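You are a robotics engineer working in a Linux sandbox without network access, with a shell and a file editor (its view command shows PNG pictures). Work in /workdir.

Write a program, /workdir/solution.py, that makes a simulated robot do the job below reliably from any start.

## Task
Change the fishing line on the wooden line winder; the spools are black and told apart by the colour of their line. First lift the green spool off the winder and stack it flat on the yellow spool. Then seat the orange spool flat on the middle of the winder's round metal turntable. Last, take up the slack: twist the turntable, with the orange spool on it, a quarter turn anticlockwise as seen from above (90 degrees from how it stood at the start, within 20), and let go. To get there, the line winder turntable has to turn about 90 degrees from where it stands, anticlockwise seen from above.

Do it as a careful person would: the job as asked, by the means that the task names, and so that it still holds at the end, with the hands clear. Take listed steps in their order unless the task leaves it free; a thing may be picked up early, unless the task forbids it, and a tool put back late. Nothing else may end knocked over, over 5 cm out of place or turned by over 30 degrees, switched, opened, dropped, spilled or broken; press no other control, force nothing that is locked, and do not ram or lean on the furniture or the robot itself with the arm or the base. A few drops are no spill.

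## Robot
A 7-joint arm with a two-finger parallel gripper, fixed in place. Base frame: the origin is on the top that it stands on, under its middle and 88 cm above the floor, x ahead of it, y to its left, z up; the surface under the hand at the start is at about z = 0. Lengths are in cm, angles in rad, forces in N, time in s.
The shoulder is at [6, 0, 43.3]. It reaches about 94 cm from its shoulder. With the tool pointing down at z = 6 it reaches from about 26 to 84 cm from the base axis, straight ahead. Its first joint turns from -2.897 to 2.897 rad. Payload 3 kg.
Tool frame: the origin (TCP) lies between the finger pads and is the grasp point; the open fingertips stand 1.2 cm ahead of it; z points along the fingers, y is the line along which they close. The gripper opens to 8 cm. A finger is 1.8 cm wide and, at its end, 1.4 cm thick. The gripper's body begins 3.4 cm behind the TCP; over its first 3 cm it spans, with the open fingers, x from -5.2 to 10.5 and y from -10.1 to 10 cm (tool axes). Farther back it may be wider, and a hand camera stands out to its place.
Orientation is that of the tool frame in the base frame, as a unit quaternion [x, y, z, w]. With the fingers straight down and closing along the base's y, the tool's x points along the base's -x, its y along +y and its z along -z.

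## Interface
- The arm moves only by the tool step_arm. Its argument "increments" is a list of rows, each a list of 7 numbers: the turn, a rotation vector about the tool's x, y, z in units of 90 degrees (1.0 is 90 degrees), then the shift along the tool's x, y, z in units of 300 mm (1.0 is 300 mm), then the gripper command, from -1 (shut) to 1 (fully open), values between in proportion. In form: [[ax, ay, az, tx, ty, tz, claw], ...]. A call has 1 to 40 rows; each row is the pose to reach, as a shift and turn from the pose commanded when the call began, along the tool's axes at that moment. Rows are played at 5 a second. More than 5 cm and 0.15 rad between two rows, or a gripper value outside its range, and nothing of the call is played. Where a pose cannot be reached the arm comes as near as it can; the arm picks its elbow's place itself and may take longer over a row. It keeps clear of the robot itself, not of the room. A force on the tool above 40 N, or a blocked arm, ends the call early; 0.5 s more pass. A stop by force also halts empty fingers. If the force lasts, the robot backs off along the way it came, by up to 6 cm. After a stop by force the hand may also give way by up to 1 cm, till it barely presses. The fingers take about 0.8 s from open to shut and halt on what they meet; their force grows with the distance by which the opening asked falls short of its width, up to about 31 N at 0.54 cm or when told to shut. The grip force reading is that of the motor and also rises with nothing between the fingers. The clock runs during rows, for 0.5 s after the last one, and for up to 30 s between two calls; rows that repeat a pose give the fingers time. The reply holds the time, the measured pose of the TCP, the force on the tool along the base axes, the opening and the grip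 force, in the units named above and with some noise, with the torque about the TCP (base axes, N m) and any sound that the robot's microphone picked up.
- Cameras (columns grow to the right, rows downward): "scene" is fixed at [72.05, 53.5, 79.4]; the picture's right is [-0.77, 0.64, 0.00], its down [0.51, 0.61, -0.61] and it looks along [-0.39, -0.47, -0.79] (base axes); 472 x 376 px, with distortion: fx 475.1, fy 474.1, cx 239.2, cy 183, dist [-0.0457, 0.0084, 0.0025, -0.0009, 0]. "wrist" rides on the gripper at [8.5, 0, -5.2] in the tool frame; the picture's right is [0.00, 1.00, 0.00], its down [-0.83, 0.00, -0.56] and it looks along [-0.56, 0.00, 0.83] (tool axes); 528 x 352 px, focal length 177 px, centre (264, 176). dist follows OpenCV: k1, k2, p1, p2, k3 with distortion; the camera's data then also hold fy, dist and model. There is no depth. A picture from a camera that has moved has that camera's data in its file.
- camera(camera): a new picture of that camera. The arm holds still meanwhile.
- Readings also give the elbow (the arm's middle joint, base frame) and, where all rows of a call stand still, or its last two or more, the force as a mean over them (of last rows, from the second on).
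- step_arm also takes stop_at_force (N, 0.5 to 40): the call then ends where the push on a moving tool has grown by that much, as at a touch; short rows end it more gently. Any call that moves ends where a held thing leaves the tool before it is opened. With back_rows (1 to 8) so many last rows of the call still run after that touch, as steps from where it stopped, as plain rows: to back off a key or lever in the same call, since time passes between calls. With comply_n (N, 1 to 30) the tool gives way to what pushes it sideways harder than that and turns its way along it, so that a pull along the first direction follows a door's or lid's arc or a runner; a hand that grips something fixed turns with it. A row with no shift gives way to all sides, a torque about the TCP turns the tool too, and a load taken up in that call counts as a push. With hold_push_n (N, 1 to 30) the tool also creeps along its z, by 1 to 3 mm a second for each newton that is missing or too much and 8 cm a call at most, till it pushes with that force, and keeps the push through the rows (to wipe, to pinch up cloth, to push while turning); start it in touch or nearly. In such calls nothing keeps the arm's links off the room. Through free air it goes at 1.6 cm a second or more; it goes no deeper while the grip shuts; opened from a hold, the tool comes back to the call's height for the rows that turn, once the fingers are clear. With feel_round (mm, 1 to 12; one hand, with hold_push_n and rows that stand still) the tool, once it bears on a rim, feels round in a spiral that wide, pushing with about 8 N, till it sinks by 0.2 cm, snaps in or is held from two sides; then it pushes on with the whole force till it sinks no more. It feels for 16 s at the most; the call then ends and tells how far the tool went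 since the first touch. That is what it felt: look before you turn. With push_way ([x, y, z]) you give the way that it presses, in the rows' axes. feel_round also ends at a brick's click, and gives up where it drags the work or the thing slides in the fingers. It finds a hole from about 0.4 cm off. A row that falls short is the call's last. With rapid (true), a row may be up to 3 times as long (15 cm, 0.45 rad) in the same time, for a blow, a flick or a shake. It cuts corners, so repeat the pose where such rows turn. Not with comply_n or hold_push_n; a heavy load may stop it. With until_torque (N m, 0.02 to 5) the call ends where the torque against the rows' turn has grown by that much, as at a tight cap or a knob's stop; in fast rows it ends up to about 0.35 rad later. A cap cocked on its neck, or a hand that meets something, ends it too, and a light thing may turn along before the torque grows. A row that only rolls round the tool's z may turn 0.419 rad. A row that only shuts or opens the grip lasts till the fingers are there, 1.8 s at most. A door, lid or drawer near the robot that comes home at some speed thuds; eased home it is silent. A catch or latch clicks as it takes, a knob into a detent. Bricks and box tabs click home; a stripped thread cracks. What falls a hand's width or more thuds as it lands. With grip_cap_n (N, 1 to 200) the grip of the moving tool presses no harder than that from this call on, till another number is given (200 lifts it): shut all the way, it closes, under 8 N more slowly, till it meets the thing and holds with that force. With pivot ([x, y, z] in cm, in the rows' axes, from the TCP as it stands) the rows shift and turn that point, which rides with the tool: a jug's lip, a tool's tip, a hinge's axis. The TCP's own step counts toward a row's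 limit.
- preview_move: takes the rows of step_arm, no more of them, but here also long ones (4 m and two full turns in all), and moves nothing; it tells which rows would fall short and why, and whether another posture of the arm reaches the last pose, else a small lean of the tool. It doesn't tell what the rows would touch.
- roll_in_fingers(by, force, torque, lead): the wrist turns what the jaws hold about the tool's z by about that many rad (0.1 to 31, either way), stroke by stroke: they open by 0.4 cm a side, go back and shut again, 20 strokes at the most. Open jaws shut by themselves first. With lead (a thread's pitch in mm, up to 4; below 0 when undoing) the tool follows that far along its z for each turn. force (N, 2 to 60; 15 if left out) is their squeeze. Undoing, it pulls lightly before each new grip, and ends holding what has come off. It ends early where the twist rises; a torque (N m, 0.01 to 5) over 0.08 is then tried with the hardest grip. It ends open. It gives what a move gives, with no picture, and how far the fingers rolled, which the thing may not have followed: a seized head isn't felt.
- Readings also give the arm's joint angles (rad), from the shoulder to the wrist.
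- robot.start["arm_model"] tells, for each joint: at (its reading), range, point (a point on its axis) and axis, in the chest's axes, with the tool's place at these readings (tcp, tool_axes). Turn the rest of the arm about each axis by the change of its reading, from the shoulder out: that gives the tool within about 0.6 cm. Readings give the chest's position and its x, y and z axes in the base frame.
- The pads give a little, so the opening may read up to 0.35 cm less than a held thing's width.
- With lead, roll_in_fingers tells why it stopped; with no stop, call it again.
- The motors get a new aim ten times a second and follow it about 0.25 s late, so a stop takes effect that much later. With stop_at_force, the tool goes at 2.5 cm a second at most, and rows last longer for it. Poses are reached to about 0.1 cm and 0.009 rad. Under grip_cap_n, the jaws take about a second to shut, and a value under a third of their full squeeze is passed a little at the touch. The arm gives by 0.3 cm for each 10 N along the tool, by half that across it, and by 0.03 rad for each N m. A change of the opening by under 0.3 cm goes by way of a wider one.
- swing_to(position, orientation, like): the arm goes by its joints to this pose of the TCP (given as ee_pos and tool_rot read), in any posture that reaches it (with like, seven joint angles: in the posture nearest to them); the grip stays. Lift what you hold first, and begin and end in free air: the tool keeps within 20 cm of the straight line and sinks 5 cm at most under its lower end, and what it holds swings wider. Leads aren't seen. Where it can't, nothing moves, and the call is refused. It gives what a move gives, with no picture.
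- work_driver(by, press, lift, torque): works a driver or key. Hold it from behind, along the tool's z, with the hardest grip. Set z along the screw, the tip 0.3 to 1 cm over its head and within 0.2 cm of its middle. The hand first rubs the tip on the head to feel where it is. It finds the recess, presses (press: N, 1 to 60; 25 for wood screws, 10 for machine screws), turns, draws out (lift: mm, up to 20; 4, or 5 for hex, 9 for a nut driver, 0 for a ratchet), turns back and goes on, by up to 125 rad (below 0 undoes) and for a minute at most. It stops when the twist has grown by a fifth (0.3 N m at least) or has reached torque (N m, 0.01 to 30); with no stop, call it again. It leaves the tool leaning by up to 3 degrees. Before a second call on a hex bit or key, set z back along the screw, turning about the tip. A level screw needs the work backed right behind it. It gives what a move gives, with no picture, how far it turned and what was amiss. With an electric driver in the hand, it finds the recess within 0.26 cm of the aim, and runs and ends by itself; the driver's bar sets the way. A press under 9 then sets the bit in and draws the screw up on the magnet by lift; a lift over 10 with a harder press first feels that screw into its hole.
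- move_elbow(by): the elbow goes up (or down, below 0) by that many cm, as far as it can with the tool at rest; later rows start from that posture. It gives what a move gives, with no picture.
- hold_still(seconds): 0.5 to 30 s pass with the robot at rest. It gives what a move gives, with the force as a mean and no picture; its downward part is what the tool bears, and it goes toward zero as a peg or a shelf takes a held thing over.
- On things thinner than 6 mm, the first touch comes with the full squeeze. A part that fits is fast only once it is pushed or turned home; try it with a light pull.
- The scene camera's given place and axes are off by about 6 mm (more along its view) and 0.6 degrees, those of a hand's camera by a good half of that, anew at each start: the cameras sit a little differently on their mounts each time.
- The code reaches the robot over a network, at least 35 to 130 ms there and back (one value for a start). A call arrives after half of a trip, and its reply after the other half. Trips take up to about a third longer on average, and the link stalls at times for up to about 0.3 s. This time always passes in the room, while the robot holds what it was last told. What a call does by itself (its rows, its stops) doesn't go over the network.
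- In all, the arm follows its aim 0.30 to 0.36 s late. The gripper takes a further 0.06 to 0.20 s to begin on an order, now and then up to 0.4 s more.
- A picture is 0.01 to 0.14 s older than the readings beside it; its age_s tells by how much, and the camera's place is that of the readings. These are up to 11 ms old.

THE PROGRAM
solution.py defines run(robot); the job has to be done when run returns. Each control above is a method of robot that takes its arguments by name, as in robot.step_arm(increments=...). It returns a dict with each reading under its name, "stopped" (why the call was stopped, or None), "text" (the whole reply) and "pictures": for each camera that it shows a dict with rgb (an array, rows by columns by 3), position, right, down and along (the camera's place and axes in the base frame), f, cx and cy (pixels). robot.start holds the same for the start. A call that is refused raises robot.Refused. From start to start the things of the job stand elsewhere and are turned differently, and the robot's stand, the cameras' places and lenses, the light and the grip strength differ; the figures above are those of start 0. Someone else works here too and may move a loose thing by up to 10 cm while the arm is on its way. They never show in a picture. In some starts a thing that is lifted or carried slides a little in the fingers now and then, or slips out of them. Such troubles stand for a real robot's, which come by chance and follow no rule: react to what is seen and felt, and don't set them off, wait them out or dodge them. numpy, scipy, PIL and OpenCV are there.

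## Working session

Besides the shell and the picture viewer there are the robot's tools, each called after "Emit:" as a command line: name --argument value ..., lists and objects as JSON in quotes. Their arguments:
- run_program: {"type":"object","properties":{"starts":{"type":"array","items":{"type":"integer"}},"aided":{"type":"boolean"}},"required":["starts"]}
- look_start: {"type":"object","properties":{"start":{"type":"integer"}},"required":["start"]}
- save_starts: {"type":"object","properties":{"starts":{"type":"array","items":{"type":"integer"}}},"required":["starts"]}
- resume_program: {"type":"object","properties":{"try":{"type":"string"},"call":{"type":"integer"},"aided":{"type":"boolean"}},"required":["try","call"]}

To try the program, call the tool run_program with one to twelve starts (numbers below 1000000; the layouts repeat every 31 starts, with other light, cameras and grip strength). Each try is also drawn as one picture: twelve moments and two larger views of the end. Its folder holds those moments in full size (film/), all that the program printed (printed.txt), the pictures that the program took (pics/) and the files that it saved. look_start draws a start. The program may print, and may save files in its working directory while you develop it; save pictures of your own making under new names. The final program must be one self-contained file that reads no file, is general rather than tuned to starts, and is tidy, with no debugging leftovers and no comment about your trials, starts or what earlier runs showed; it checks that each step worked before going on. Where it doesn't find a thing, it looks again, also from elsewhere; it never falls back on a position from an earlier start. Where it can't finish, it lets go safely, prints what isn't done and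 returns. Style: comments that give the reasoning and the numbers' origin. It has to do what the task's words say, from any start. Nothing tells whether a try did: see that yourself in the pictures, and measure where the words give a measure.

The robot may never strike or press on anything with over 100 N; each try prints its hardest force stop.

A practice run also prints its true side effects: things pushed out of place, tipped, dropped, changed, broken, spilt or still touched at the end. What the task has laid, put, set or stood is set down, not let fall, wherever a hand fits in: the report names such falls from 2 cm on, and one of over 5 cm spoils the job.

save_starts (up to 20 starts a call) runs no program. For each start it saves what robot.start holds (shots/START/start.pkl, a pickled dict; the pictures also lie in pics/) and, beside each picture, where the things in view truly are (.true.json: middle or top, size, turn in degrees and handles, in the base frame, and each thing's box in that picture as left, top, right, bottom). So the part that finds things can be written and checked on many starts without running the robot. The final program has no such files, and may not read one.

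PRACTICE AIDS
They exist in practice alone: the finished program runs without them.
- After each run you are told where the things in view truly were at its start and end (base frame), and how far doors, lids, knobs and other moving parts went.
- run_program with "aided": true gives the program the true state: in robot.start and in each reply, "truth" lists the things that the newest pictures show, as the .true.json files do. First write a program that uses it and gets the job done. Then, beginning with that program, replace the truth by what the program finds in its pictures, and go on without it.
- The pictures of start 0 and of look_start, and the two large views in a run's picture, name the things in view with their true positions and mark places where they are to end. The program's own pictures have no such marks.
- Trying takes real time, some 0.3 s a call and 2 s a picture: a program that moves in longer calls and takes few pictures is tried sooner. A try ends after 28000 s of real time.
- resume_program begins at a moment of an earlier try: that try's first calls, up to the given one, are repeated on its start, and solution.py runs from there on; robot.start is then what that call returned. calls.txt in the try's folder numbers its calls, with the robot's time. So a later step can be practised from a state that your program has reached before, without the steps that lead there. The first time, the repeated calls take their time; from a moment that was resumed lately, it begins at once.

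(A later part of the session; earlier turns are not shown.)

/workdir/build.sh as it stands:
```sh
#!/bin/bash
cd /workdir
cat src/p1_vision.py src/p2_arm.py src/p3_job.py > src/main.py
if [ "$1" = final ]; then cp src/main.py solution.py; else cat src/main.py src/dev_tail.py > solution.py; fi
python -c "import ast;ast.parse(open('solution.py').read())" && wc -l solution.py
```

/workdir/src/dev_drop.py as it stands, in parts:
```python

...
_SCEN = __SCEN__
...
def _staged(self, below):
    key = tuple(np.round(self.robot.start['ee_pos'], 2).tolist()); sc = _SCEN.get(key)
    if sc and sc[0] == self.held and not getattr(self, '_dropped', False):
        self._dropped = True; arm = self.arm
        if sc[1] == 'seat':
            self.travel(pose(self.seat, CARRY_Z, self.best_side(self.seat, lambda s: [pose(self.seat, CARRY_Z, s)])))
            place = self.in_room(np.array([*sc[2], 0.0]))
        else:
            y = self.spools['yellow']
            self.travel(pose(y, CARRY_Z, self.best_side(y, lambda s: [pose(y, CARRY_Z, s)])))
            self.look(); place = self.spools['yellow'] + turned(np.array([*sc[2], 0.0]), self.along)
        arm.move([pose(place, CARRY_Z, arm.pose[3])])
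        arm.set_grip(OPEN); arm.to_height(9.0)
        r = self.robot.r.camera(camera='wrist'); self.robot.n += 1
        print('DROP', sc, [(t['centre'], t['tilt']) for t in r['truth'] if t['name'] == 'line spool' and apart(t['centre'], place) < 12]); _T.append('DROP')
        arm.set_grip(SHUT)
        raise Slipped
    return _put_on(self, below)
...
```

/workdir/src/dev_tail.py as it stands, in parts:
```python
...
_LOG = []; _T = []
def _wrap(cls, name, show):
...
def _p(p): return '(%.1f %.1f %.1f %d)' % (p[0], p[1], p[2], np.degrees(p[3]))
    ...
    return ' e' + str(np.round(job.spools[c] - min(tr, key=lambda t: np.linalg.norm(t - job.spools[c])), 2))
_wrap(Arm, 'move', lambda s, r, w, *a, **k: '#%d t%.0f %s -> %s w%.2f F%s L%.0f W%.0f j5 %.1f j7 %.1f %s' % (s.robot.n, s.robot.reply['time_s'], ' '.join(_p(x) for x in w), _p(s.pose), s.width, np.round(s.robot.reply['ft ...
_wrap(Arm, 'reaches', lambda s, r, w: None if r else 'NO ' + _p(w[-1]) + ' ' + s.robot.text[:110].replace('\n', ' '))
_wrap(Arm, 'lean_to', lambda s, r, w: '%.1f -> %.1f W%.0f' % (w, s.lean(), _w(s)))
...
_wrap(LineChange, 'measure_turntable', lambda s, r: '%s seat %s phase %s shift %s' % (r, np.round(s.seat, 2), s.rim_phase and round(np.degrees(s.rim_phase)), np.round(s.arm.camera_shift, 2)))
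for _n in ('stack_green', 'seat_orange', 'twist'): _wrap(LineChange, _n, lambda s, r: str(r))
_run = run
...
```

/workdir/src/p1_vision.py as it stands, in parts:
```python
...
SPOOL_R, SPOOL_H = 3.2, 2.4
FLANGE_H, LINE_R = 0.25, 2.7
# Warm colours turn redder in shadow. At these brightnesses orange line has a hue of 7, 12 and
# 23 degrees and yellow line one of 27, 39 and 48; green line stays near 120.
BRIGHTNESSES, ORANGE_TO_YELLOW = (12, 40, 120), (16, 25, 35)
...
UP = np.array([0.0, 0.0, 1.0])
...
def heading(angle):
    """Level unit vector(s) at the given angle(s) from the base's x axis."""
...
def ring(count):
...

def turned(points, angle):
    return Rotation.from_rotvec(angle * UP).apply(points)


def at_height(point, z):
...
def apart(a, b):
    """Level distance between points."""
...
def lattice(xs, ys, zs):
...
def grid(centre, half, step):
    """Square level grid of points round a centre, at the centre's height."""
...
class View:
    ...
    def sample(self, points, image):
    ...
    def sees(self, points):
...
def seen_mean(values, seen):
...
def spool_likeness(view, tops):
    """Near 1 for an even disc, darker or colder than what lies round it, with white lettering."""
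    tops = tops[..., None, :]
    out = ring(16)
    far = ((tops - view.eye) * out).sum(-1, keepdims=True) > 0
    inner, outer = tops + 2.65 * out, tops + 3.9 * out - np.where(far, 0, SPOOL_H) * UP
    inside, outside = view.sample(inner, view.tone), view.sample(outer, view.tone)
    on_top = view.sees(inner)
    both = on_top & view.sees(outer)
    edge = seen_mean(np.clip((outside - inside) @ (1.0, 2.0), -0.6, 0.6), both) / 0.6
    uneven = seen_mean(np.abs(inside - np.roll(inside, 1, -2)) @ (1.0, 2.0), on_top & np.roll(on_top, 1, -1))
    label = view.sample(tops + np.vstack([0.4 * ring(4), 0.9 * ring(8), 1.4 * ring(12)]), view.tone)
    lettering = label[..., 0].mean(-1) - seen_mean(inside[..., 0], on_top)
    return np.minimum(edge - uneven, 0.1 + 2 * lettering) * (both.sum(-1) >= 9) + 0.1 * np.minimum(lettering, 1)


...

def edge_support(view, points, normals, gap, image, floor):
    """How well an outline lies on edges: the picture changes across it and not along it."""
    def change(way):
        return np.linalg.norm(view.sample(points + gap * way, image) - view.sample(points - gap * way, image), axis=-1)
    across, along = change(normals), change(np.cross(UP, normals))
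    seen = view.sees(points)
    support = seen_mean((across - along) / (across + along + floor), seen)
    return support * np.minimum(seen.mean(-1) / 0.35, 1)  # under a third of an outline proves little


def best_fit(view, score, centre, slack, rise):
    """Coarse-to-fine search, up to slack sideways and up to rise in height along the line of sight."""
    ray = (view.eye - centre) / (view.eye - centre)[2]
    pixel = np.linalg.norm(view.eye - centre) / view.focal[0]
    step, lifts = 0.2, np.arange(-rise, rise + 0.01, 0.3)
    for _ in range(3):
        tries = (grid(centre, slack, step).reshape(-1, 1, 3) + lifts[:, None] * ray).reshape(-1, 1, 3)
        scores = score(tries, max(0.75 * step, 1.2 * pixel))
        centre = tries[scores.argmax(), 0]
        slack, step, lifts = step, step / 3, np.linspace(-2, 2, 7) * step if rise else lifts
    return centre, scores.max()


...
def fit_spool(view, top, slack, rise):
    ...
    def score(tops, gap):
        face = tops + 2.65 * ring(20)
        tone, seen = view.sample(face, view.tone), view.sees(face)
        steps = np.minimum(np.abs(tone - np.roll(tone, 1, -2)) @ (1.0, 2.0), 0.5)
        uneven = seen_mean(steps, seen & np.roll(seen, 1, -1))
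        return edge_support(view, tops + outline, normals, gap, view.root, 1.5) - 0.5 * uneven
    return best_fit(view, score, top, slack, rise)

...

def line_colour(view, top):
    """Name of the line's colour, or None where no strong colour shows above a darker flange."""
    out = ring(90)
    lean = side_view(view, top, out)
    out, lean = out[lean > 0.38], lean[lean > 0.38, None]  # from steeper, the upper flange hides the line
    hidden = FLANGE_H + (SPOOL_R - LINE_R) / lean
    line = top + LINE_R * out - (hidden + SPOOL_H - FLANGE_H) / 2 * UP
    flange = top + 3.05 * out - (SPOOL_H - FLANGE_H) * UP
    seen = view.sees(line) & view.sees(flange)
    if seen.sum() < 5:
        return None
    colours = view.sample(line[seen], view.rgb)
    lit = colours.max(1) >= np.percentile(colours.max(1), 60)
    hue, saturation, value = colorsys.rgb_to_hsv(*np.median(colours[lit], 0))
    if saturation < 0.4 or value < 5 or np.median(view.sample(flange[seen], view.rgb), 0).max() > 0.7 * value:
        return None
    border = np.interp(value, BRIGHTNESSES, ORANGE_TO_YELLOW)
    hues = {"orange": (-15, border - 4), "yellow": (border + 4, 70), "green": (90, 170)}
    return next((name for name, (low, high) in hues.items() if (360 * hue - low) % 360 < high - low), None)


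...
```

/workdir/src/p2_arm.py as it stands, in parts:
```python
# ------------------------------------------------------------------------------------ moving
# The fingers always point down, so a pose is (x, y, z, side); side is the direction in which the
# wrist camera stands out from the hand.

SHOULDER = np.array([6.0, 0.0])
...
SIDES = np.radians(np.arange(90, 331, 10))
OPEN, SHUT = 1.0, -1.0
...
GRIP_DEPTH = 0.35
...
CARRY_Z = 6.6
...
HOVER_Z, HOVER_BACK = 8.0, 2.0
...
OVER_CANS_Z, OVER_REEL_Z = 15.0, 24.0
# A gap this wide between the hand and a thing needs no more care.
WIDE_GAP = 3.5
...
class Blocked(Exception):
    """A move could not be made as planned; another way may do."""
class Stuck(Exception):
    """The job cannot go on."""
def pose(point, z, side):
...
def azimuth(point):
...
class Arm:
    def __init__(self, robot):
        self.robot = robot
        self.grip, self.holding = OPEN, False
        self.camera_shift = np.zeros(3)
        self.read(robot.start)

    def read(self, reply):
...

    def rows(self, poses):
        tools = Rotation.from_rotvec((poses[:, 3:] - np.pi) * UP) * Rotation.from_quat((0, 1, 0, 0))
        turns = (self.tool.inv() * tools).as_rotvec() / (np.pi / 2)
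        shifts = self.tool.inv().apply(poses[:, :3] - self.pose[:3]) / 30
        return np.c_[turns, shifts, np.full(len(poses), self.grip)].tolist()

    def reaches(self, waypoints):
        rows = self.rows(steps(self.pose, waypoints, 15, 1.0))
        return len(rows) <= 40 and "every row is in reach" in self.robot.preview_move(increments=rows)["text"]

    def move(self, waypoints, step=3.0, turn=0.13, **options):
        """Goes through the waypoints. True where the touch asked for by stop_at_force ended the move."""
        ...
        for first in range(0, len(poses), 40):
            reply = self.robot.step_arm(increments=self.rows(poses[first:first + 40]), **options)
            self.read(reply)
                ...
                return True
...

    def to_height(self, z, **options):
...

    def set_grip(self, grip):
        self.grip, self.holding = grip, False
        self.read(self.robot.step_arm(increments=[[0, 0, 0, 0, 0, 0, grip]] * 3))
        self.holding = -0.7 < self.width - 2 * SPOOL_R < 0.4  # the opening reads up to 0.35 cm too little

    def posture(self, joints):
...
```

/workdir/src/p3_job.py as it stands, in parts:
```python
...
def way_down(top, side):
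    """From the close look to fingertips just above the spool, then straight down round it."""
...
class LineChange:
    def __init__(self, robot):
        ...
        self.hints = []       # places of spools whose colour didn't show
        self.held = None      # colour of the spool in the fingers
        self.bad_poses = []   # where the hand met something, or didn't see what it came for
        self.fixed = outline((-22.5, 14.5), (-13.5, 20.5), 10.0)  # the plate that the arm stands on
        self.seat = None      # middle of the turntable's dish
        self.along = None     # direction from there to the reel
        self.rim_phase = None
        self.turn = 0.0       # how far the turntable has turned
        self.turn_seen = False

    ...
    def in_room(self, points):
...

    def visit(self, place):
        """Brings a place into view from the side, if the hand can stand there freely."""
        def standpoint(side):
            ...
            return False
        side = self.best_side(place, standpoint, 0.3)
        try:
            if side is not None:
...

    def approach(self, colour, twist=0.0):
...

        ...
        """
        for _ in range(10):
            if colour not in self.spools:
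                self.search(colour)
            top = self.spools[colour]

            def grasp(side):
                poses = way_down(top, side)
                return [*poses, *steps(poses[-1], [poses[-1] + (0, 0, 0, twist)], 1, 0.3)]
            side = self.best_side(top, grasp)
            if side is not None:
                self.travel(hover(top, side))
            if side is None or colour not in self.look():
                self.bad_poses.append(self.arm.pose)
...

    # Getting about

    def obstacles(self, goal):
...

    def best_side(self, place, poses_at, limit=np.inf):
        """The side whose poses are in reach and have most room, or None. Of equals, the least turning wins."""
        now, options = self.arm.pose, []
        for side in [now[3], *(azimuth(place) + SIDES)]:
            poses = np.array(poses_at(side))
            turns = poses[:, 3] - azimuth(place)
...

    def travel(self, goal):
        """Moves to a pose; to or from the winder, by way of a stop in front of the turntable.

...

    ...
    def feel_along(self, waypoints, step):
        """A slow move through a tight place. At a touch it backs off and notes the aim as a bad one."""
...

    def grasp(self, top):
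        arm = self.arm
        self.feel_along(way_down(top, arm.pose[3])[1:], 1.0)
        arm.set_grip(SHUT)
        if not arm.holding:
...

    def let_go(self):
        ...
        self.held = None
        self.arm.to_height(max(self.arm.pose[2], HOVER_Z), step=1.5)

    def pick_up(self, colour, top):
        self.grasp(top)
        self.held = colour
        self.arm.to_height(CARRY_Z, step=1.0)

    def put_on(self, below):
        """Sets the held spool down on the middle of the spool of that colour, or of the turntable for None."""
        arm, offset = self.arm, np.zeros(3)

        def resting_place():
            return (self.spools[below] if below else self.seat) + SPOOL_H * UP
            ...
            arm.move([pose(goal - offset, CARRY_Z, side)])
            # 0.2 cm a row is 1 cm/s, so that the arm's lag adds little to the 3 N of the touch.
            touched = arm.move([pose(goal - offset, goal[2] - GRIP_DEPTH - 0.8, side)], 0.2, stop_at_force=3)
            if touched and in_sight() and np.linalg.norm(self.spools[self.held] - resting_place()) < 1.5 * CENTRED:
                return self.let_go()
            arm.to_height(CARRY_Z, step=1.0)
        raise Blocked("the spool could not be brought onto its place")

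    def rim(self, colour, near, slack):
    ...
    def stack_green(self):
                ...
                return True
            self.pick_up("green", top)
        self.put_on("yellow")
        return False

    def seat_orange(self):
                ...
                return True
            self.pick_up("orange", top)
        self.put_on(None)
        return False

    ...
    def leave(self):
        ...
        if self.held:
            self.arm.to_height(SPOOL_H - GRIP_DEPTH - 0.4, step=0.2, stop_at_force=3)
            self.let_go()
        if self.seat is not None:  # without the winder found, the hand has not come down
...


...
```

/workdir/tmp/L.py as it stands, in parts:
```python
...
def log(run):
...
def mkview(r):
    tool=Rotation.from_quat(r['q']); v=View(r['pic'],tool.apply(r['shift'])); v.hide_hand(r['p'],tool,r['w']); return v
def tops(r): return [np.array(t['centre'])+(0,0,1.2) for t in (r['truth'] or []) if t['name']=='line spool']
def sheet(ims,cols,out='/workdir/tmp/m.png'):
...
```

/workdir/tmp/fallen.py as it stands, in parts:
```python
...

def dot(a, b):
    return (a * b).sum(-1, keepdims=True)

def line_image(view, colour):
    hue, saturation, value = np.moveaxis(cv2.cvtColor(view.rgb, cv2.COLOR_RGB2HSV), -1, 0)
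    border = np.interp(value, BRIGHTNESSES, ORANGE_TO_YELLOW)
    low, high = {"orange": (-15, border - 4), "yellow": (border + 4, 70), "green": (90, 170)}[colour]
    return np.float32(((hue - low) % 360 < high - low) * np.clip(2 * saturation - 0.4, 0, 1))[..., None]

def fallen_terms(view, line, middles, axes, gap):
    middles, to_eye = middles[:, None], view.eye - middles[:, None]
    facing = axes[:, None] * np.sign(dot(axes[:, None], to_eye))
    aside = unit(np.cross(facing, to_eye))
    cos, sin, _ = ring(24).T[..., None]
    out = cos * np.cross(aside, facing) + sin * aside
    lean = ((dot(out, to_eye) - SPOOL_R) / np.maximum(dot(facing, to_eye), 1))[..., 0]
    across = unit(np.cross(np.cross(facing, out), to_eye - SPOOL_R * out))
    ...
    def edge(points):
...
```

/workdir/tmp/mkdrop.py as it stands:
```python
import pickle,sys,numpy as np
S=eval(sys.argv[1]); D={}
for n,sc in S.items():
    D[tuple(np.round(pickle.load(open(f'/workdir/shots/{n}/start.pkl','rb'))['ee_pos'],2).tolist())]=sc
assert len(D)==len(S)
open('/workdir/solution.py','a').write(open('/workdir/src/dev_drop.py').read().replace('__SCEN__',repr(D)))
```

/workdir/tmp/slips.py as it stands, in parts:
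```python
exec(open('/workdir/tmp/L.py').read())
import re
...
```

```bash
cd /workdir; mkdir -p tmp/bak1; cp src/*.py tmp/bak1/; python - <<'EOF'
def edit(p, pairs):
    s=open(p).read()
    for old,new in pairs:
        assert s.count(old)==1,(p,s.count(old),old); s=s.replace(old,new)
    open(p,'w').write(s)

edit('src/p1_vision.py',[
('''FLANGE_H, LINE_R = 0.25, 2.7
''','''FLANGE_H, LINE_R = 0.25, 2.7
FLANGE_OFFSET = (SPOOL_H - FLANGE_H) / 2
'''),
('''def turned(points, angle):''','''def dot(a, b):
    return (a * b).sum(-1, keepdims=True)


def unit(vectors):
    return vectors / np.sqrt(dot(vectors, vectors))


def ring_round(axes, toward, count):
    """Unit vectors round each axis, beginning with the one nearest to the direction toward."""
    aside = unit(np.cross(axes, toward))
    cos, sin, _ = ring(count).T[..., None]
    return cos * np.cross(aside, axes) + sin * aside


def turned(points, angle):'''),
('''    far = ((tops - view.eye) * out).sum(-1, keepdims=True) > 0
''','''    far = dot(tops - view.eye, out) > 0
'''),
('''def edge_support(view, points, normals, gap, image, floor):
    """How well an outline lies on edges: the picture changes across it and not along it."""
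    def change(way):
        return np.linalg.norm(view.sample(points + gap * way, image) - view.sample(points - gap * way, image), axis=-1)
    across, along = change(normals), change(np.cross(UP, normals))
    seen = view.sees(points)
''','''def edge_support(view, points, normals, gap, image, floor, axes=UP, unhidden=True):
    """How well an outline round the axes lies on edges: the picture changes across it and not along it."""
    def change(way):
        return np.linalg.norm(view.sample(points + gap * way, image) - view.sample(points - gap * way, image), axis=-1)
    across, along = change(normals), change(np.cross(axes, normals))
    seen = view.sees(points) & unhidden
'''),
('''def best_fit(view, score''','''def unevenness(view, points):
    """Mean step in tone round a ring of points; small on a flange's bare face."""
    tone, seen = view.sample(points, view.tone), view.sees(points)
    steps = np.minimum(np.abs(tone - np.roll(tone, 1, -2)) @ (1.0, 2.0), 0.5)
    return seen_mean(steps, seen & np.roll(seen, 1, -1))


def best_fit(view, score'''),
('''        face = tops + 2.65 * ring(20)
        tone, seen = view.sample(face, view.tone), view.sees(face)
        steps = np.minimum(np.abs(tone - np.roll(tone, 1, -2)) @ (1.0, 2.0), 0.5)
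        uneven = seen_mean(steps, seen & np.roll(seen, 1, -1))
        return edge_support(view, tops + outline, normals, gap, view.root, 1.5) - 0.5 * uneven
''','''        return (edge_support(view, tops + outline, normals, gap, view.root, 1.5)
                - 0.5 * unevenness(view, tops + 2.65 * ring(20)))
'''),
('''def line_colour(view, top):''','''def hue_tests(hue, value):
    """For each colour of line, whether a hue (degrees) at that brightness can be it."""
    border = np.interp(value, BRIGHTNESSES, ORANGE_TO_YELLOW)
    ranges = {"orange": (-15, border - 4), "yellow": (border + 4, 70), "green": (90, 170)}
    return {name: (hue - low) % 360 < high - low for name, (low, high) in ranges.items()}


def line_colour(view, top):'''),
('''    border = np.interp(value, BRIGHTNESSES, ORANGE_TO_YELLOW)
    hues = {"orange": (-15, border - 4), "yellow": (border + 4, 70), "green": (90, 170)}
    return next((name for name, (low, high) in hues.items() if (360 * hue - low) % 360 < high - low), None)
''','''    return next((name for name, fits in hue_tests(360 * hue, value).items() if fits), None)


class FallenSpoolFinder:
    """Finds a spool that may lie any way up, in views from several sides."""

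    def __init__(self, views, colour):
        self.views = []  # each with a picture of how much its pixels look like the line, from 0 to 1
        for view in views:
            hue, saturation, value = cv2.split(cv2.cvtColor(view.rgb, cv2.COLOR_RGB2HSV))
            line = hue_tests(hue, value)[colour] * np.clip(2 * saturation - 0.4, 0, 1)
            self.views.append((view, line[..., None]))

    def find(self, centre, others):
        """Middle and axis (toward the lettering) of the spool within 20 cm of the centre, or None."""
        fits = []
        for spot in self.blobs(centre)[:6]:
            if all(np.linalg.norm(spot + SPOOL_H / 2 * UP - top) > 2 for top in others):
                fits.append(self.fit(spot))
        # The right spool scores 0.55 to 0.8, and most of its line has the colour in one view at least.
        fits = [fit for fit in fits if fit[0] > 0.45 and fit[1] > 0.45]
        if not fits:
            return None
        _, _, middle, axis = max(fits, key=lambda fit: fit[0])
        return middle, self.lettered_side(middle, axis)

    def blobs(self, centre):
        """Middles of spool-sized patches that all views show as darker, colder or more line-coloured."""
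        spots = np.stack([grid(at_height(centre, z), 20, 0.8) for z in (1.2, 2.4, 3.6, 4.8)])
        total = 0
        for view, line in self.views:
            out = ring_round(unit(view.eye - spots)[..., None, :], UP, 12)
            inner, outer = (spots[..., None, :] + radius * out for radius in (2.0, 4.2))
            darker = (view.sample(outer, view.tone) - view.sample(inner, view.tone)) @ (1.0, 2.0) / 0.6
            coloured = 2 * (view.sample(inner, line) - view.sample(outer, line))[..., 0] - 1
            total += (np.clip(np.maximum(darker, coloured), -1, 1) * view.sees(inner) * view.sees(outer)).mean(-1)
        peaks = (total == maximum_filter(total, 7)) & (total > 0.5 * len(self.views))  # a spool gives 0.9 a view
        return spots[peaks][np.argsort(-total[peaks])]

    def fit(self, spot):
        """Tries poses at random near a spot, then ever nearer to the best: (score, colour, middle, axis)."""
        random = np.random.default_rng(0)
        middles, axes = spot + random.uniform(-1.5, 1.5, (4000, 3)), unit(random.normal(size=(4000, 3)))
        for gap in (0.5, 0.4, 0.3, 0.22, 0.17, 0.15, 0.15, 0.15):
            shapes, colours = np.swapaxes([self.match(*pair, middles, axes, gap) for pair in self.views], 0, 1)
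            scores = (shapes + 0.3 * colours).mean(0)
            kept = np.argsort(-scores)[:40].repeat(20)
            best = scores[kept[0]], colours[:, kept[0]].max(), middles[kept[0]], axes[kept[0]]
            spread = gap * random.uniform(0, 1, (len(kept), 1))
            middles = middles[kept] + spread * random.normal(size=(len(kept), 3))
            axes = unit(axes[kept] + spread / SPOOL_R * random.normal(size=(len(kept), 3)))
        return best

    @staticmethod
    def match(view, line, middles, axes, gap):
        """How well each pose's flanges suit the view, and how well the colour between them does."""
        middles, axes, to_eye = middles[:, None], axes[:, None], view.eye - middles[:, None]
        facing = axes * np.sign(dot(axes, to_eye))
        out = ring_round(facing, to_eye, 24)
        lean = (dot(out, to_eye) - SPOOL_R) / np.maximum(dot(facing, to_eye), 1)
        across = unit(np.cross(np.cross(facing, out), to_eye - SPOOL_R * out))
        near, far = (edge_support(view, middles + end * FLANGE_OFFSET * facing + (SPOOL_R - 0.1) * out, across,
                                  gap, view.root, 1.5, unit(to_eye), (end > 0) | (lean[..., 0] > 0)) for end in (1, -1))
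        face = middles + SPOOL_H / 2 * facing + 2.65 * out
        band = middles + LINE_R * out - (SPOOL_R - LINE_R) / np.maximum(lean, 0.38) / 2 * facing
        between = seen_mean(view.sample(band, line)[..., 0], view.sees(band) & (lean[..., 0] > 0.38))
        astray = seen_mean(view.sample(face, line)[..., 0], view.sees(face))
        return 0.7 * near + 0.3 * far - 0.5 * unevenness(view, face), between - astray

    def lettered_side(self, middle, axis):
        """The axis or its opposite; only the spool's upper face bears lettering."""
        options = []
        for view, _ in self.views:
            facing = axis * np.sign(axis @ (view.eye - middle))
            label = middle + SPOOL_H / 2 * facing + np.multiply.outer((0.6, 1.1, 1.6), ring_round(facing, UP + 0.1, 24))
            tone, seen = view.sample(label, view.tone)[..., 0], view.sees(label)
            ripple = seen_mean(np.abs(2 * tone - np.roll(tone, 2, -1) - np.roll(tone, -2, -1)).ravel(), seen.ravel())
            lettered = ripple > 0.2  # lettering gives 0.3 to 1.8, a plain face under 0.1
            options.append((facing @ unit(view.eye - middle) * seen.mean(), facing if lettered else -facing))
        return max(options, key=lambda option: option[0])[1]
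'''),
])

edit('src/p2_arm.py',[
('''# The fingers always point down, so a pose is (x, y, z, side); side is the direction in which the
# wrist camera stands out from the hand.
''','''# The fingers point down, so a pose is (x, y, z, side); side is the direction in which the wrist
# camera stands out from the hand. Only to right a fallen spool is the hand pitched.
'''),
('''# A gap this wide''','''# With the camera's side raised or lowered this far, the gripper's body stays 0.5 cm off the bench.
PITCH_UP, PITCH_DOWN = 0.85, -0.52
# A gap this wide'''),
('''        self.grip, self.holding = OPEN, False
        self.camera_shift''','''        self.grip, self.holding, self.pitch = OPEN, False, 0.0
        self.camera_shift'''),
('''    def rows(self, poses):
        tools = Rotation.from_rotvec((poses[:, 3:] - np.pi) * UP) * Rotation.from_quat((0, 1, 0, 0))
''','''    def rows(self, poses, pitch):
        tools = Rotation.from_rotvec((poses[:, 3:] - np.pi) * UP) * Rotation.from_rotvec((0, np.pi + pitch, 0))
'''),
('''    def reaches(self, waypoints):
        rows = self.rows(steps(self.pose, waypoints, 15, 1.0))
''','''    def reaches(self, waypoints, pitch=0.0):
        rows = self.rows(steps(self.pose, waypoints, 15, 1.0), pitch)
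'''),
('''self.rows(poses[first:first + 40]), **options)''','''self.rows(poses[first:first + 40], self.pitch), **options)'''),
('''    def set_grip(self, grip):''','''    def pitch_to(self, pitch):
        here, now = self.pose, np.arcsin(self.tool.apply((1, 0, 0))[2])
        if pitch != self.pitch:
            for step in np.linspace(now, pitch, int(abs(pitch - now) / 0.12) + 2)[1:]:
                self.pitch = step
                self.move([here])

    def set_grip(self, grip):'''),
('''        self.holding = -0.7 < self.width - 2 * SPOOL_R < 0.4  # the opening reads up to 0.35 cm too little
''','''        self.holding = abs(self.width - 2 * SPOOL_R) < 0.45  # the opening reads up to 0.35 cm too little
'''),
])

edit('src/p3_job.py',[
('''        self.bad_poses = []''','''        self.fallen = None    # colour of a spool that has slipped and may not be lying flat
        self.bad_poses = []'''),
('''    def visit(self, place):
''','''    def visit(self, place, sides=None):
'''),
('''        side = self.best_side(place, standpoint, 0.3)
''','''        side = self.best_side(place, standpoint, 0.3, sides)
'''),
('''    # Getting about
''','''    def find_fallen(self):
        """Middle and axis of the fallen spool, from three sides. On its edge it may have rolled some way."""
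        last = self.spools[self.fallen]
        others = [top for colour, top in self.spools.items() if colour != self.fallen]
        places = [last, *(last + 15 * ring(6)), *(last + 32 * ring(10))]
        for _ in range(20):
            if not places:
                break
            place = places.pop(0)
            views = [self.arm.view() for sides in (SIDES[1:6], SIDES[10:15], SIDES[19:24])
                     if self.visit(place, azimuth(place) + sides)]
            found = len(views) > 1 and FallenSpoolFinder(views, self.fallen).find(place, others)
            if found:
                self.spools[self.fallen] = found[0] + SPOOL_H / 2 * UP
                if apart(found[0], place) < 7:  # from farther the fit is too rough to grip by
                    return found
                places.insert(0, found[0])
        raise Stuck(f"the {self.fallen} spool slipped and was not found again")

    # Getting about
'''),
('''    def best_side(self, place, poses_at, limit=np.inf):
''','''    def best_side(self, place, poses_at, limit=np.inf, sides=None):
'''),
('''        for side in [now[3], *(azimuth(place) + SIDES)]:
''','''        for side in [now[3], *(azimuth(place) + SIDES)] if sides is None else sides:
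'''),
('''    def travel(self, goal):''','''    def workplace(self, spots):
        """The nearest pose over one of these spots at which the hand has room to pitch both ways, or None."""
        obstacles = np.vstack([self.fixed] + [top + SPOOL_R * ring(16) for colour, top in self.spools.items()
                                              if colour != self.fallen])
        for spot in sorted(spots, key=lambda spot: apart(spot, self.arm.pose)):
            for side in azimuth(spot) + np.radians((180, 210, 150, 240, 120)):
                # Points up the middle of the leaning hand, which is 10 cm wide to each side.
                hand = np.array([at_height(spot, SPOOL_H) + up * (np.cos(pitch) * UP - np.sin(pitch) * heading(side))
                                 for pitch in (PITCH_UP, PITCH_DOWN) for up in (0, 10, 20, 30)])[:, None]
                room = np.hypot(apart(hand, obstacles), np.maximum(hand[..., 2] - obstacles[:, 2], 0)).min()
                poses = [pose(spot, z, side) for z in (CARRY_Z, SPOOL_H)]
                if room > 9 and all(self.arm.reaches(poses, pitch) for pitch in (0, PITCH_UP, PITCH_DOWN)):
                    return poses[0]
        return None

    def travel(self, goal):'''),
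('''    def grasp(self, top):
        arm = self.arm
        self.feel_along(way_down(top, arm.pose[3])[1:], 1.0)
''','''    def grasp(self, way):
        arm = self.arm
        self.feel_along(way, 1.0)
'''),
('''        self.arm.to_height(max(self.arm.pose[2], HOVER_Z), step=1.5)

    def pick_up(self, colour, top):
        self.grasp(top)
        self.held = colour
        self.arm.to_height(CARRY_Z, step=1.0)
''','''        self.arm.to_height(max(self.arm.pose[2], HOVER_Z), step=1.5)
        self.arm.pitch_to(0.0)

    def pick_up(self, colour, way):
        self.grasp(way)
        self.held = colour
        self.arm.to_height(CARRY_Z, step=1.0)

    def lower(self, z):
        """Goes down to z or to a touch; at 1 cm/s, so that the arm's lag adds little to the 3 N."""
        return self.arm.to_height(z, step=0.2, stop_at_force=3)
'''),
('''            # 0.2 cm a row is 1 cm/s, so that the arm's lag adds little to the 3 N of the touch.
            touched = arm.move([pose(goal - offset, goal[2] - GRIP_DEPTH - 0.8, side)], 0.2, stop_at_force=3)
''','''            touched = self.lower(goal[2] - GRIP_DEPTH - 0.8)
'''),
('''        for _ in range(10):
            if below and below not in self.spools:''','''        for _ in range(7):
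            if below and below not in self.spools:'''),
('''        raise Blocked("the spool could not be brought onto its place")
''','''        self.fallen = self.held  # it may sit askew in the fingers
        raise Blocked("the spool could not be brought onto its place")

    def retrieve(self):
        """Takes up the fallen spool. Unless it lies flat with its lettering up, that is to right it by a stage.

        Set down at under 69 degrees (its corner's angle) it tips flat by itself; from 69 to 111
        it comes to stand on its edge.
        """
        arm, pitch, work = self.arm, 0.0, None
        if not self.held:
            middle, axis = self.find_fallen()
            tilt = np.degrees(np.arccos(axis[2]))
            # The pads take one flange by the ends of its level diameter, and the palm clears its top.
            grip = middle + FLANGE_OFFSET * (-axis if tilt > 135 else axis) + 0.6 * np.hypot(*axis[:2]) * UP

            def way(side):
                return [pose(grip, z, side) for z in (max(grip[2] + 5, HOVER_Z), grip[2])]
            work = self.workplace([grip]) if tilt > 170 else None
            square = [side for side in azimuth(grip) + SIDES if abs(axis @ heading(side + np.pi / 2)) < 0.1]
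            side = self.best_side(grip, way, sides=square) if work is None else work[3]
            if side is None:
                raise Blocked("the fallen spool is out of reach")
            self.travel(way(side)[0])
            if work is not None:
                arm.pitch_to(PITCH_UP)
                pitch = PITCH_DOWN
            elif 45 < tilt < 135:
                pitch = PITCH_UP if axis @ heading(side) > 0 else PITCH_DOWN
            self.pick_up(self.fallen, way(side)[1:])
            if tilt < 8:
                self.fallen = None
                return
        if work is None:
            work = self.workplace(self.in_room(lattice(range(-12, 21, 4), range(-16, -33, -4), (0,))))
            if work is None:
                raise Stuck("there is no room to right the fallen spool")
            self.travel(work)
        arm.pitch_to(pitch)
        self.lower(SPOOL_H / 2)
        self.spools[self.fallen] = at_height(arm.pose, SPOOL_H)
        self.let_go()
'''),
('''            self.pick_up("green", top)
''','''            self.pick_up("green", way_down(top, self.arm.pose[3])[1:])
'''),
('''            self.pick_up("orange", top)
''','''            self.pick_up("orange", way_down(top, self.arm.pose[3])[1:])
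'''),
('''        self.grasp(top)
        first_side''','''        self.grasp(way_down(top, arm.pose[3])[1:])
        first_side'''),
('''        for _ in range(10):
            try:
                if step():
                    return
            except Slipped:
                if self.held:
                    self.spools[self.held] = at_height(self.arm.pose, SPOOL_H)
                self.let_go()
            except Blocked as reason:
                print(f"Trying again: {reason}.")
        raise Stuck("it did not work in ten tries")
''','''        for _ in range(25):
            try:
                if self.fallen:
                    self.retrieve()
                elif step():
                    return
            except Slipped:
                if self.held:
                    self.fallen, self.spools[self.held] = self.held, at_height(self.arm.pose, SPOOL_H)
                self.let_go()
            except Blocked as reason:
                print(f"Trying again: {reason}.")
                self.arm.to_height(max(self.arm.pose[2], CARRY_Z), step=1.0)
                self.arm.pitch_to(0.0)
        raise Stuck("it did not work in 25 tries")
'''),
('''            self.arm.to_height(SPOOL_H - GRIP_DEPTH - 0.4, step=0.2, stop_at_force=3)
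''','''            self.lower(SPOOL_H / 2)
'''),
])
EOF
./build.sh; cat > tmp/t.py <<'EOF'
exec(open('/workdir/tmp/L.py').read())
import time
for run,col in (('023_start31','green'),('023_start32','green'),('023_start33','green'),('023_start36','green'),('023_start44','orange'),('023_start46','orange')):
    R=[];T0=None
    for r in log(run):
        if r['cam']!='wrist' or r['held']: continue
        T=[t for t in r['truth'] if t['name']=='line spool' and t['tilt']>2]
        if T and (T0 is None or np.linalg.norm(np.subtract(T[0]['centre'],T0['centre']))<0.2) and mkview(r).sees(np.array(T[0]['centre'])) and apart(T[0]['centre'],r['p'])<22: R.append(r); T0=T0 or T[0]
    R=sorted(R,key=lambda r:apart(T0['centre'],r['p']))[:3]
    t=time.time(); F=FallenSpoolFinder([mkview(r) for r in R],col); c=np.array(T0['centre'])+(3,2,0)
    m,a=F.find(c,[]); print(run,T0['centre'],T0['tilt'],np.round(m,2),round(np.degrees(np.arccos(a[2]))),'%.1fs'%(time.time()-t),[np.round(F.fit(s)[:2],2).tolist() for s in F.blobs(c)[:6]])
EOF
python tmp/t.py
```

```text
1293 solution.py
023_start31 [59.6, 11.1, 3.7] 5 [59.67 11.11  3.78] 5 2.7s [[0.79, 0.96], [0.33, 0.0]]
023_start32 [47.8, 25.3, 3.2] 90 [47.71 25.48  3.15] 93 2.4s [[0.63, 0.87], [0.44, 0.0], [0.42, 0.64]]
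023_start33 [58.4, 21.2, 3.2] 90 [58.2  21.45  3.04] 93 3.1s [[0.69, 0.73], [0.23, 0.41], [0.15, 0.0], [0.48, 0.0]]
023_start36 [41.0, 31.9, 1.2] 180 [40.95 31.91  1.32] 179 1.4s [[0.81, 0.96], [0.49, 0.52], [0.5, 0.0]]
023_start44 [54.8, 15.0, 2.6] 28 [54.72 15.09  2.72] 29 2.9s [[0.53, 1.0], [0.23, 0.7], [0.19, 0.32], [0.25, 0.0]]
023_start46 [54.8, 16.8, 2.1] 17 [54.65 17.04  2.17] 16 0.9s [[0.53, 1.0]]
```

```bash
cd /workdir; cat > tmp/ed.py <<'EOF'
def edit(p, pairs):
    s=open(p).read()
    for old,new in pairs:
        assert s.count(old)==1,(p,s.count(old),old); s=s.replace(old,new)
    open(p,'w').write(s)
EOF
python - <<'EOF'
exec(open('tmp/ed.py').read())
edit('src/p3_job.py',[
('''    def grasp(self, way):
        arm = self.arm
        self.feel_along(way, 1.0)
''','''    def grasp(self, top):
        arm = self.arm
        self.feel_along(way_down(top, arm.pose[3])[1:], 1.0)
'''),
('''    def pick_up(self, colour, way):
        self.grasp(way)
''','''    def pick_up(self, colour, top):
        self.grasp(top)
'''),
('''self.pick_up("green", way_down(top, self.arm.pose[3])[1:])''','''self.pick_up("green", top)'''),
('''self.pick_up("orange", way_down(top, self.arm.pose[3])[1:])''','''self.pick_up("orange", top)'''),
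('''self.grasp(way_down(top, arm.pose[3])[1:])
        first_side''','''self.grasp(top)
        first_side'''),
('''self.pick_up(self.fallen, way(side)[1:])''','''self.pick_up(self.fallen, grip + GRIP_DEPTH * UP)'''),
('''    def lower(self, z):
        """Goes down to z or to a touch; at 1 cm/s, so that the arm's lag adds little to the 3 N."""
        return self.arm.to_height(z, step=0.2, stop_at_force=3)
''','''    def lower(self, place, z=1.5):
        """Goes down till it touches, or to z; at 1 cm/s, so that the arm's lag adds little to the 3 N."""
        return self.arm.move([pose(place, z, self.arm.pose[3])], 0.2, stop_at_force=3)
'''),
('''self.lower(goal[2] - GRIP_DEPTH - 0.8)''','''self.lower(goal - offset, goal[2] - GRIP_DEPTH - 0.8)'''),
('''        arm.pitch_to(pitch)
        self.lower(SPOOL_H / 2)
''','''        arm.pitch_to(pitch)
        self.lower(work)
'''),
('''            self.lower(SPOOL_H / 2)
''','''            self.lower(self.arm.pose)
'''),
('''                self.arm.to_height(max(self.arm.pose[2], CARRY_Z), step=1.0)
                self.arm.pitch_to(0.0)
''',''),
('''            try:
                if self.fallen:
''','''            try:
                if self.arm.pitch:  # the last try broke off half way
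                    self.stand_up()
                if self.fallen:
'''),
('''        self.held = None
        self.arm.to_height(max(self.arm.pose[2], HOVER_Z), step=1.5)
        self.arm.pitch_to(0.0)
''','''        self.held = None
        self.stand_up()

    def stand_up(self):
        self.arm.to_height(max(self.arm.pose[2], HOVER_Z), step=1.5)
        self.arm.pitch_to(0.0)
'''),
])
edit('src/dev_tail.py',[
("lambda s, r, w: None if r else","lambda s, r, w, *a: None if r else"),
("for _n in ('stack_green', 'seat_orange', 'twist'):","""_wrap(LineChange, 'find_fallen', lambda s, r: '#%d %s tilt %.0f dir %.0f truth %s' % (s.robot.n, np.round(r[0], 2), np.degrees(np.arccos(r[1][2])), np.degrees(np.arctan2(r[1][1], r[1][0])), [(t['centre'], t['tilt']) for t in _LOG[-1]['truth'] or [] if t['name'] == 'line spool' and apart(t['centre'], r[0]) < 6]))
_wrap(LineChange, 'workplace', lambda s, r, sp: 'None' if r is None else _p(r))
_wrap(LineChange, 'retrieve', lambda s, r: str(s.fallen))
for _n in ('stack_green', 'seat_orange', 'twist'):"""),
("('TOUCH ' if r else '') + ' '.join(k)))","('TOUCH ' if r else '') + ' '.join(k) + (' P%.2f' % s.pitch if s.pitch else '')))"),
])
edit('src/dev_drop.py',[
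("""sc = _SCEN.get(key)
    if sc and sc[0] == self.held and not getattr(self, '_dropped', False):
        self._dropped = True; arm = self.arm
""","""todo = _SCEN.get(key)
    if todo and todo[0][0] == self.held:
        arm = self.arm; sc = todo[0]
"""),
("        arm.set_grip(OPEN); arm.to_height(9.0)","        todo.pop(0); arm.set_grip(OPEN); arm.to_height(9.0)"),
("[(t['centre'], t['tilt']) for t in r['truth'] if t['name'] == 'line spool' and apart(t['centre'], place) < 12]","[t['tilt'] for t in r['truth'] if t['name'] == 'line spool']"),
])
EOF
./build.sh; python tmp/mkdrop.py "{31:[('green','seat',(0,-3.0))],32:[('green','seat',(0,-5.5))],33:[('green','seat',(0,-7.0))],36:[('green','yellow',(-3.7,0))],44:[('orange','seat',(0,-6.6))],46:[('orange','seat',(0,-8.0))]}"
```

```text
1299 solution.py
```

Emit:
run_program --starts '[31,32,33,36,44,46]' --aided true

```text
start 31: the program ran to its end; ended at 178 s after 189 calls; force stops 0; side effects: none; picture: runs/024_start31/film.png
truly, at the start (base frame, cm): line spool middle [60.8, 9.9, 3.5], turned 135.0 degrees; line spool middle [27.8, 23.5, 1.2], turned 84.0 degrees; line spool middle [48.4, 30.5, 1.2], turned -154.0 degrees; line winder's spool seat top [60.8, 9.9, 2.3], turned -135.0 degrees; line winder turntable middle [60.8, 9.9, 2.1], turned to -0.0 degrees (shut 0.0, open 360.0); line winder crank middle [43.9, -0.1, 14.0], turned to -0.0 degrees (shut 0.0, open 360.0); empty can middle [76.8, 29.3, 5.8], turned -75.0 degrees; snorkel middle [61.5, -2.7, 60.8], turned -135.0 degrees; empty can middle [86.0, 20.1, 5.8], turned -175.0 degrees; empty can middle [83.9, 36.3, 5.8], turned -125.0 degrees
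truly, at the end (base frame, cm): line spool middle [59.0, 11.9, 3.8], turned 143.0 degrees; line spool middle [27.8, 23.5, 1.2], turned 84.0 degrees; line spool middle [48.4, 30.5, 1.2], turned -154.0 degrees; line winder's spool seat top [60.8, 9.9, 2.3], turned -135.0 degrees; line winder turntable middle [60.8, 9.9, 2.1], turned to 0.0 degrees (shut 0.0, open 360.0); line winder crank middle [43.9, -0.1, 14.0], turned to -0.0 degrees (shut 0.0, open 360.0)
truly, parts that move: line winder turntable turns from 0 (shut) to 360 (open) degrees: -0 at the start, -0 to -0 on the way, 0 at the end; line winder crank turns from 0 (shut) to 360 (open) degrees: -0 at the start, -0 to -0 on the way, -0 at the end; spool drawer slides from 0 (shut) to 170 (open) mm: 0 at the start, 0 to 0 on the way, 0 at the end
DROP ('green', 'seat', (0, -3.0)) [7, 0, 0]
Stopped: the green spool slipped and was not found again. Not done: stack the green spool on the yellow one; seat the orange spool on the turntable; turn the turntable a quarter turn; check that the stack still stands.
calls 189 previews 91 pics 37 sim 178 real 414 slips 0 searches 1

start 32: the program ran to its end; ended at 340 s after 279 calls; force stops 0; side effects: none; picture: runs/024_start32/film.png
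truly, at the start (base frame, cm): line spool middle [60.8, 9.9, 3.5], turned 135.0 degrees; line spool middle [38.3, 29.8, 1.2], turned 90.0 degrees; line spool middle [52.4, 37.8, 1.2], turned 86.0 degrees; line winder's spool seat top [60.8, 9.9, 2.3], turned -135.0 degrees; line winder turntable middle [60.8, 9.9, 2.1], turned to -0.0 degrees (shut 0.0, open 360.0); line winder crank middle [43.9, -0.1, 14.0], turned to -0.0 degrees (shut 0.0, open 360.0); snorkel middle [61.5, -2.7, 60.8], turned -135.0 degrees; lure drawer middle [20.3, -30.2, 23.4], slid to 0.0 (shut 0.0, open 17.0); spool drawer middle [20.3, -30.2, 14.2], slid to 0.0 (shut 0.0, open 17.0)
truly, at the end (base frame, cm): line spool middle [38.5, 29.8, 3.6], turned 174.0 degrees; line spool middle [38.3, 29.8, 1.2], turned 90.0 degrees; line spool middle [60.7, 10.2, 3.5], turned 70.0 degrees; line winder's spool seat top [60.8, 9.9, 2.3], turned -48.0 degrees; line winder turntable middle [60.8, 9.9, 2.1], turned to 86.6 degrees (shut 0.0, open 360.0); line winder crank middle [43.9, -0.1, 14.0], turned to -0.0 degrees (shut 0.0, open 360.0); empty can middle [74.8, 31.3, 5.8], turned -75.0 degrees
truly, parts that move: line winder turntable turns from 0 (shut) to 360 (open) degrees: -0 at the start, -0.2 to 86.8 on the way, 86.6 at the end; line winder crank turns from 0 (shut) to 360 (open) degrees: -0 at the start, -0 to -0 on the way, -0 at the end; lure drawer slides from 0 (shut) to 170 (open) mm: 0 at the start, 0 to 0 on the way, 0 at the end; spool drawer slides from 0 (shut) to 170 (open) mm: 0 at the start, 0 to 0 on the way, 0 at the end; can crusher lever turns from 0 (shut) to 70 (open) degrees: 70 at the start, 70 to 70 on the way, 70 at the end
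DROP ('green', 'seat', (0, -5.5)) [90, 0, 0]
Done; the turntable has turned 88 degrees.
calls 279 previews 94 pics 56 sim 340 real 738 slips 2 searches 1

start 33: the program ran to its end; ended at 205 s after 167 calls; force stops 0; side effects: none; picture: runs/024_start33/film.png
truly, at the start (base frame, cm): line spool middle [64.3, 13.4, 3.5], turned 135.0 degrees; line spool middle [35.6, 20.6, 1.2], turned 86.0 degrees; line spool middle [56.6, 38.8, 1.2], turned 97.0 degrees; line winder's spool seat top [64.3, 13.4, 2.3], turned -135.0 degrees; line winder turntable middle [64.3, 13.4, 2.1], turned to -0.0 degrees (shut 0.0, open 360.0); line winder crank middle [47.4, 3.5, 14.0], turned to -0.0 degrees (shut 0.0, open 360.0); snorkel middle [65.0, 0.9, 60.8], turned -135.0 degrees; empty can middle [80.8, 32.3, 5.8], turned -175.0 degrees
truly, at the end (base frame, cm): line spool middle [35.8, 20.5, 3.6], turned 94.0 degrees; line spool middle [35.6, 20.6, 1.2], turned 86.0 degrees; line spool middle [64.2, 13.6, 3.5], turned -179.0 degrees; line winder's spool seat top [64.3, 13.4, 2.3], turned -47.0 degrees; line winder turntable middle [64.3, 13.4, 2.1], turned to 88.3 degrees (shut 0.0, open 360.0); line winder crank middle [47.4, 3.5, 14.0], turned to -0.0 degrees (shut 0.0, open 360.0)
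truly, parts that move: line winder turntable turns from 0 (shut) to 360 (open) degrees: -0 at the start, -1.6 to 88.5 on the way, 88.3 at the end; line winder crank turns from 0 (shut) to 360 (open) degrees: -0 at the start, -0 to -0 on the way, -0 at the end
DROP ('green', 'seat', (0, -7.0)) [0, 0, 0]
Done; the turntable has turned 88 degrees.
calls 167 previews 46 pics 41 sim 205 real 461 slips 0 searches 0

start 36: the program ran to its end; ended at 295 s after 253 calls; force stops 0; side effects: none; picture: runs/024_start36/film.png
truly, at the start (base frame, cm): line spool middle [64.3, 13.4, 3.5], turned 135.0 degrees; line spool middle [32.5, 23.9, 1.2], turned -40.0 degrees; line spool middle [56.6, 28.2, 1.2], turned 135.0 degrees; line winder's spool seat top [64.3, 13.4, 2.3], turned -135.0 degrees; line winder turntable middle [64.3, 13.4, 2.1], turned to -0.0 degrees (shut 0.0, open 360.0); line winder crank middle [47.4, 3.5, 14.0], turned to -0.0 degrees (shut 0.0, open 360.0)
truly, at the end (base frame, cm): line spool middle [32.5, 23.9, 3.6], turned 28.0 degrees; line spool middle [32.4, 23.9, 1.2], turned -40.0 degrees; line spool middle [64.2, 13.6, 3.5], turned 109.0 degrees; line winder's spool seat top [64.3, 13.4, 2.3], turned -44.0 degrees; line winder turntable middle [64.3, 13.4, 2.1], turned to 91.1 degrees (shut 0.0, open 360.0); line winder crank middle [47.4, 3.5, 14.0], turned to -0.0 degrees (shut 0.0, open 360.0)
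truly, parts that move: line winder turntable turns from 0 (shut) to 360 (open) degrees: -0 at the start, -0.8 to 91.1 on the way, 91.1 at the end; line winder crank turns from 0 (shut) to 360 (open) degrees: -0 at the start, -0 to -0 on the way, -0 at the end
DROP ('green', 'yellow', (-3.7, 0)) [90, 0, 0]
Trying again: the fingers did not close on the spool.
Done; the turntable has turned 90 degrees.
calls 253 previews 78 pics 55 sim 295 real 667 slips 0 searches 1

start 44: the program ran to its end; ended at 294 s after 228 calls; force stops 0; side effects: none; picture: runs/024_start44/film.png
truly, at the start (base frame, cm): line spool middle [60.8, 9.9, 3.5], turned 135.0 degrees; line spool middle [21.5, 33.4, 1.2], turned 83.0 degrees; line spool middle [39.2, 46.0, 1.2], turned 115.0 degrees; line winder's spool seat top [60.8, 9.9, 2.3], turned -135.0 degrees; line winder turntable middle [60.8, 9.9, 2.1], turned to -0.0 degrees (shut 0.0, open 360.0); line winder crank middle [43.9, -0.1, 14.0], turned to -0.0 degrees (shut 0.0, open 360.0); empty can middle [69.1, 37.0, 5.8], turned -175.0 degrees; empty can middle [59.9, 46.2, 5.8], turned -75.0 degrees; empty can middle [76.2, 44.1, 5.8], turned 135.0 degrees; snorkel middle [61.5, -2.7, 60.8], turned -135.0 degrees; empty can middle [67.0, 53.2, 5.8], turned -125.0 degrees
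truly, at the end (base frame, cm): line spool middle [21.5, 33.2, 3.6], turned 150.0 degrees; line spool middle [21.5, 33.4, 1.2], turned 83.0 degrees; line spool middle [60.7, 10.1, 3.5], turned -168.0 degrees; line winder's spool seat top [60.8, 9.9, 2.3], turned -47.0 degrees; line winder turntable middle [60.8, 9.9, 2.1], turned to 88.0 degrees (shut 0.0, open 360.0); line winder crank middle [43.9, -0.1, 14.0], turned to -0.0 degrees (shut 0.0, open 360.0); empty can middle [59.9, 46.2, 5.8], turned -75.0 degrees
truly, parts that move: line winder turntable turns from 0 (shut) to 360 (open) degrees: -0 at the start, -0.2 to 88.5 on the way, 88 at the end; line winder crank turns from 0 (shut) to 360 (open) degrees: -0 at the start, -0 to -0 on the way, -0 at the end
DROP ('orange', 'seat', (0, -6.6)) [0, 0, 90]
Done; the turntable has turned 90 degrees.
calls 228 previews 70 pics 48 sim 294 real 654 slips 0 searches 1

start 46: the program ran to its end; ended at 277 s after 233 calls; force stops 0; side effects: none; picture: runs/024_start46/film.png
truly, at the start (base frame, cm): line spool middle [60.8, 9.9, 3.5], turned 135.0 degrees; line spool middle [27.0, 28.1, 1.2], turned 145.0 degrees; line spool middle [51.5, 31.5, 1.2], turned 38.0 degrees; line winder's spool seat top [60.8, 9.9, 2.3], turned -135.0 degrees; line winder turntable middle [60.8, 9.9, 2.1], turned to -0.0 degrees (shut 0.0, open 360.0); line winder crank middle [43.9, -0.1, 14.0], turned to -0.0 degrees (shut 0.0, open 360.0); empty can middle [69.9, 36.1, 5.8], turned -75.0 degrees; empty can middle [79.1, 26.9, 5.8], turned -175.0 degrees
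truly, at the end (base frame, cm): line spool middle [26.9, 28.0, 3.6], turned 135.0 degrees; line spool middle [27.0, 28.1, 1.2], turned 145.0 degrees; line spool middle [60.8, 10.1, 3.5], turned 108.0 degrees; line winder's spool seat top [60.8, 9.9, 2.3], turned -43.0 degrees; line winder turntable middle [60.8, 9.9, 2.1], turned to 91.6 degrees (shut 0.0, open 360.0); line winder crank middle [43.9, -0.1, 14.0], turned to -0.0 degrees (shut 0.0, open 360.0)
truly, parts that move: line winder turntable turns from 0 (shut) to 360 (open) degrees: -0 at the start, -0 to 91.6 on the way, 91.6 at the end; line winder crank turns from 0 (shut) to 360 (open) degrees: -0 at the start, -0 to -0 on the way, -0 at the end
DROP ('orange', 'seat', (0, -8.0)) [0, 0, 17]
Trying again: the fingers did not close on the spool.
Done; the turntable has turned 91 degrees.
calls 233 previews 78 pics 50 sim 277 real 597 slips 0 searches 0
```

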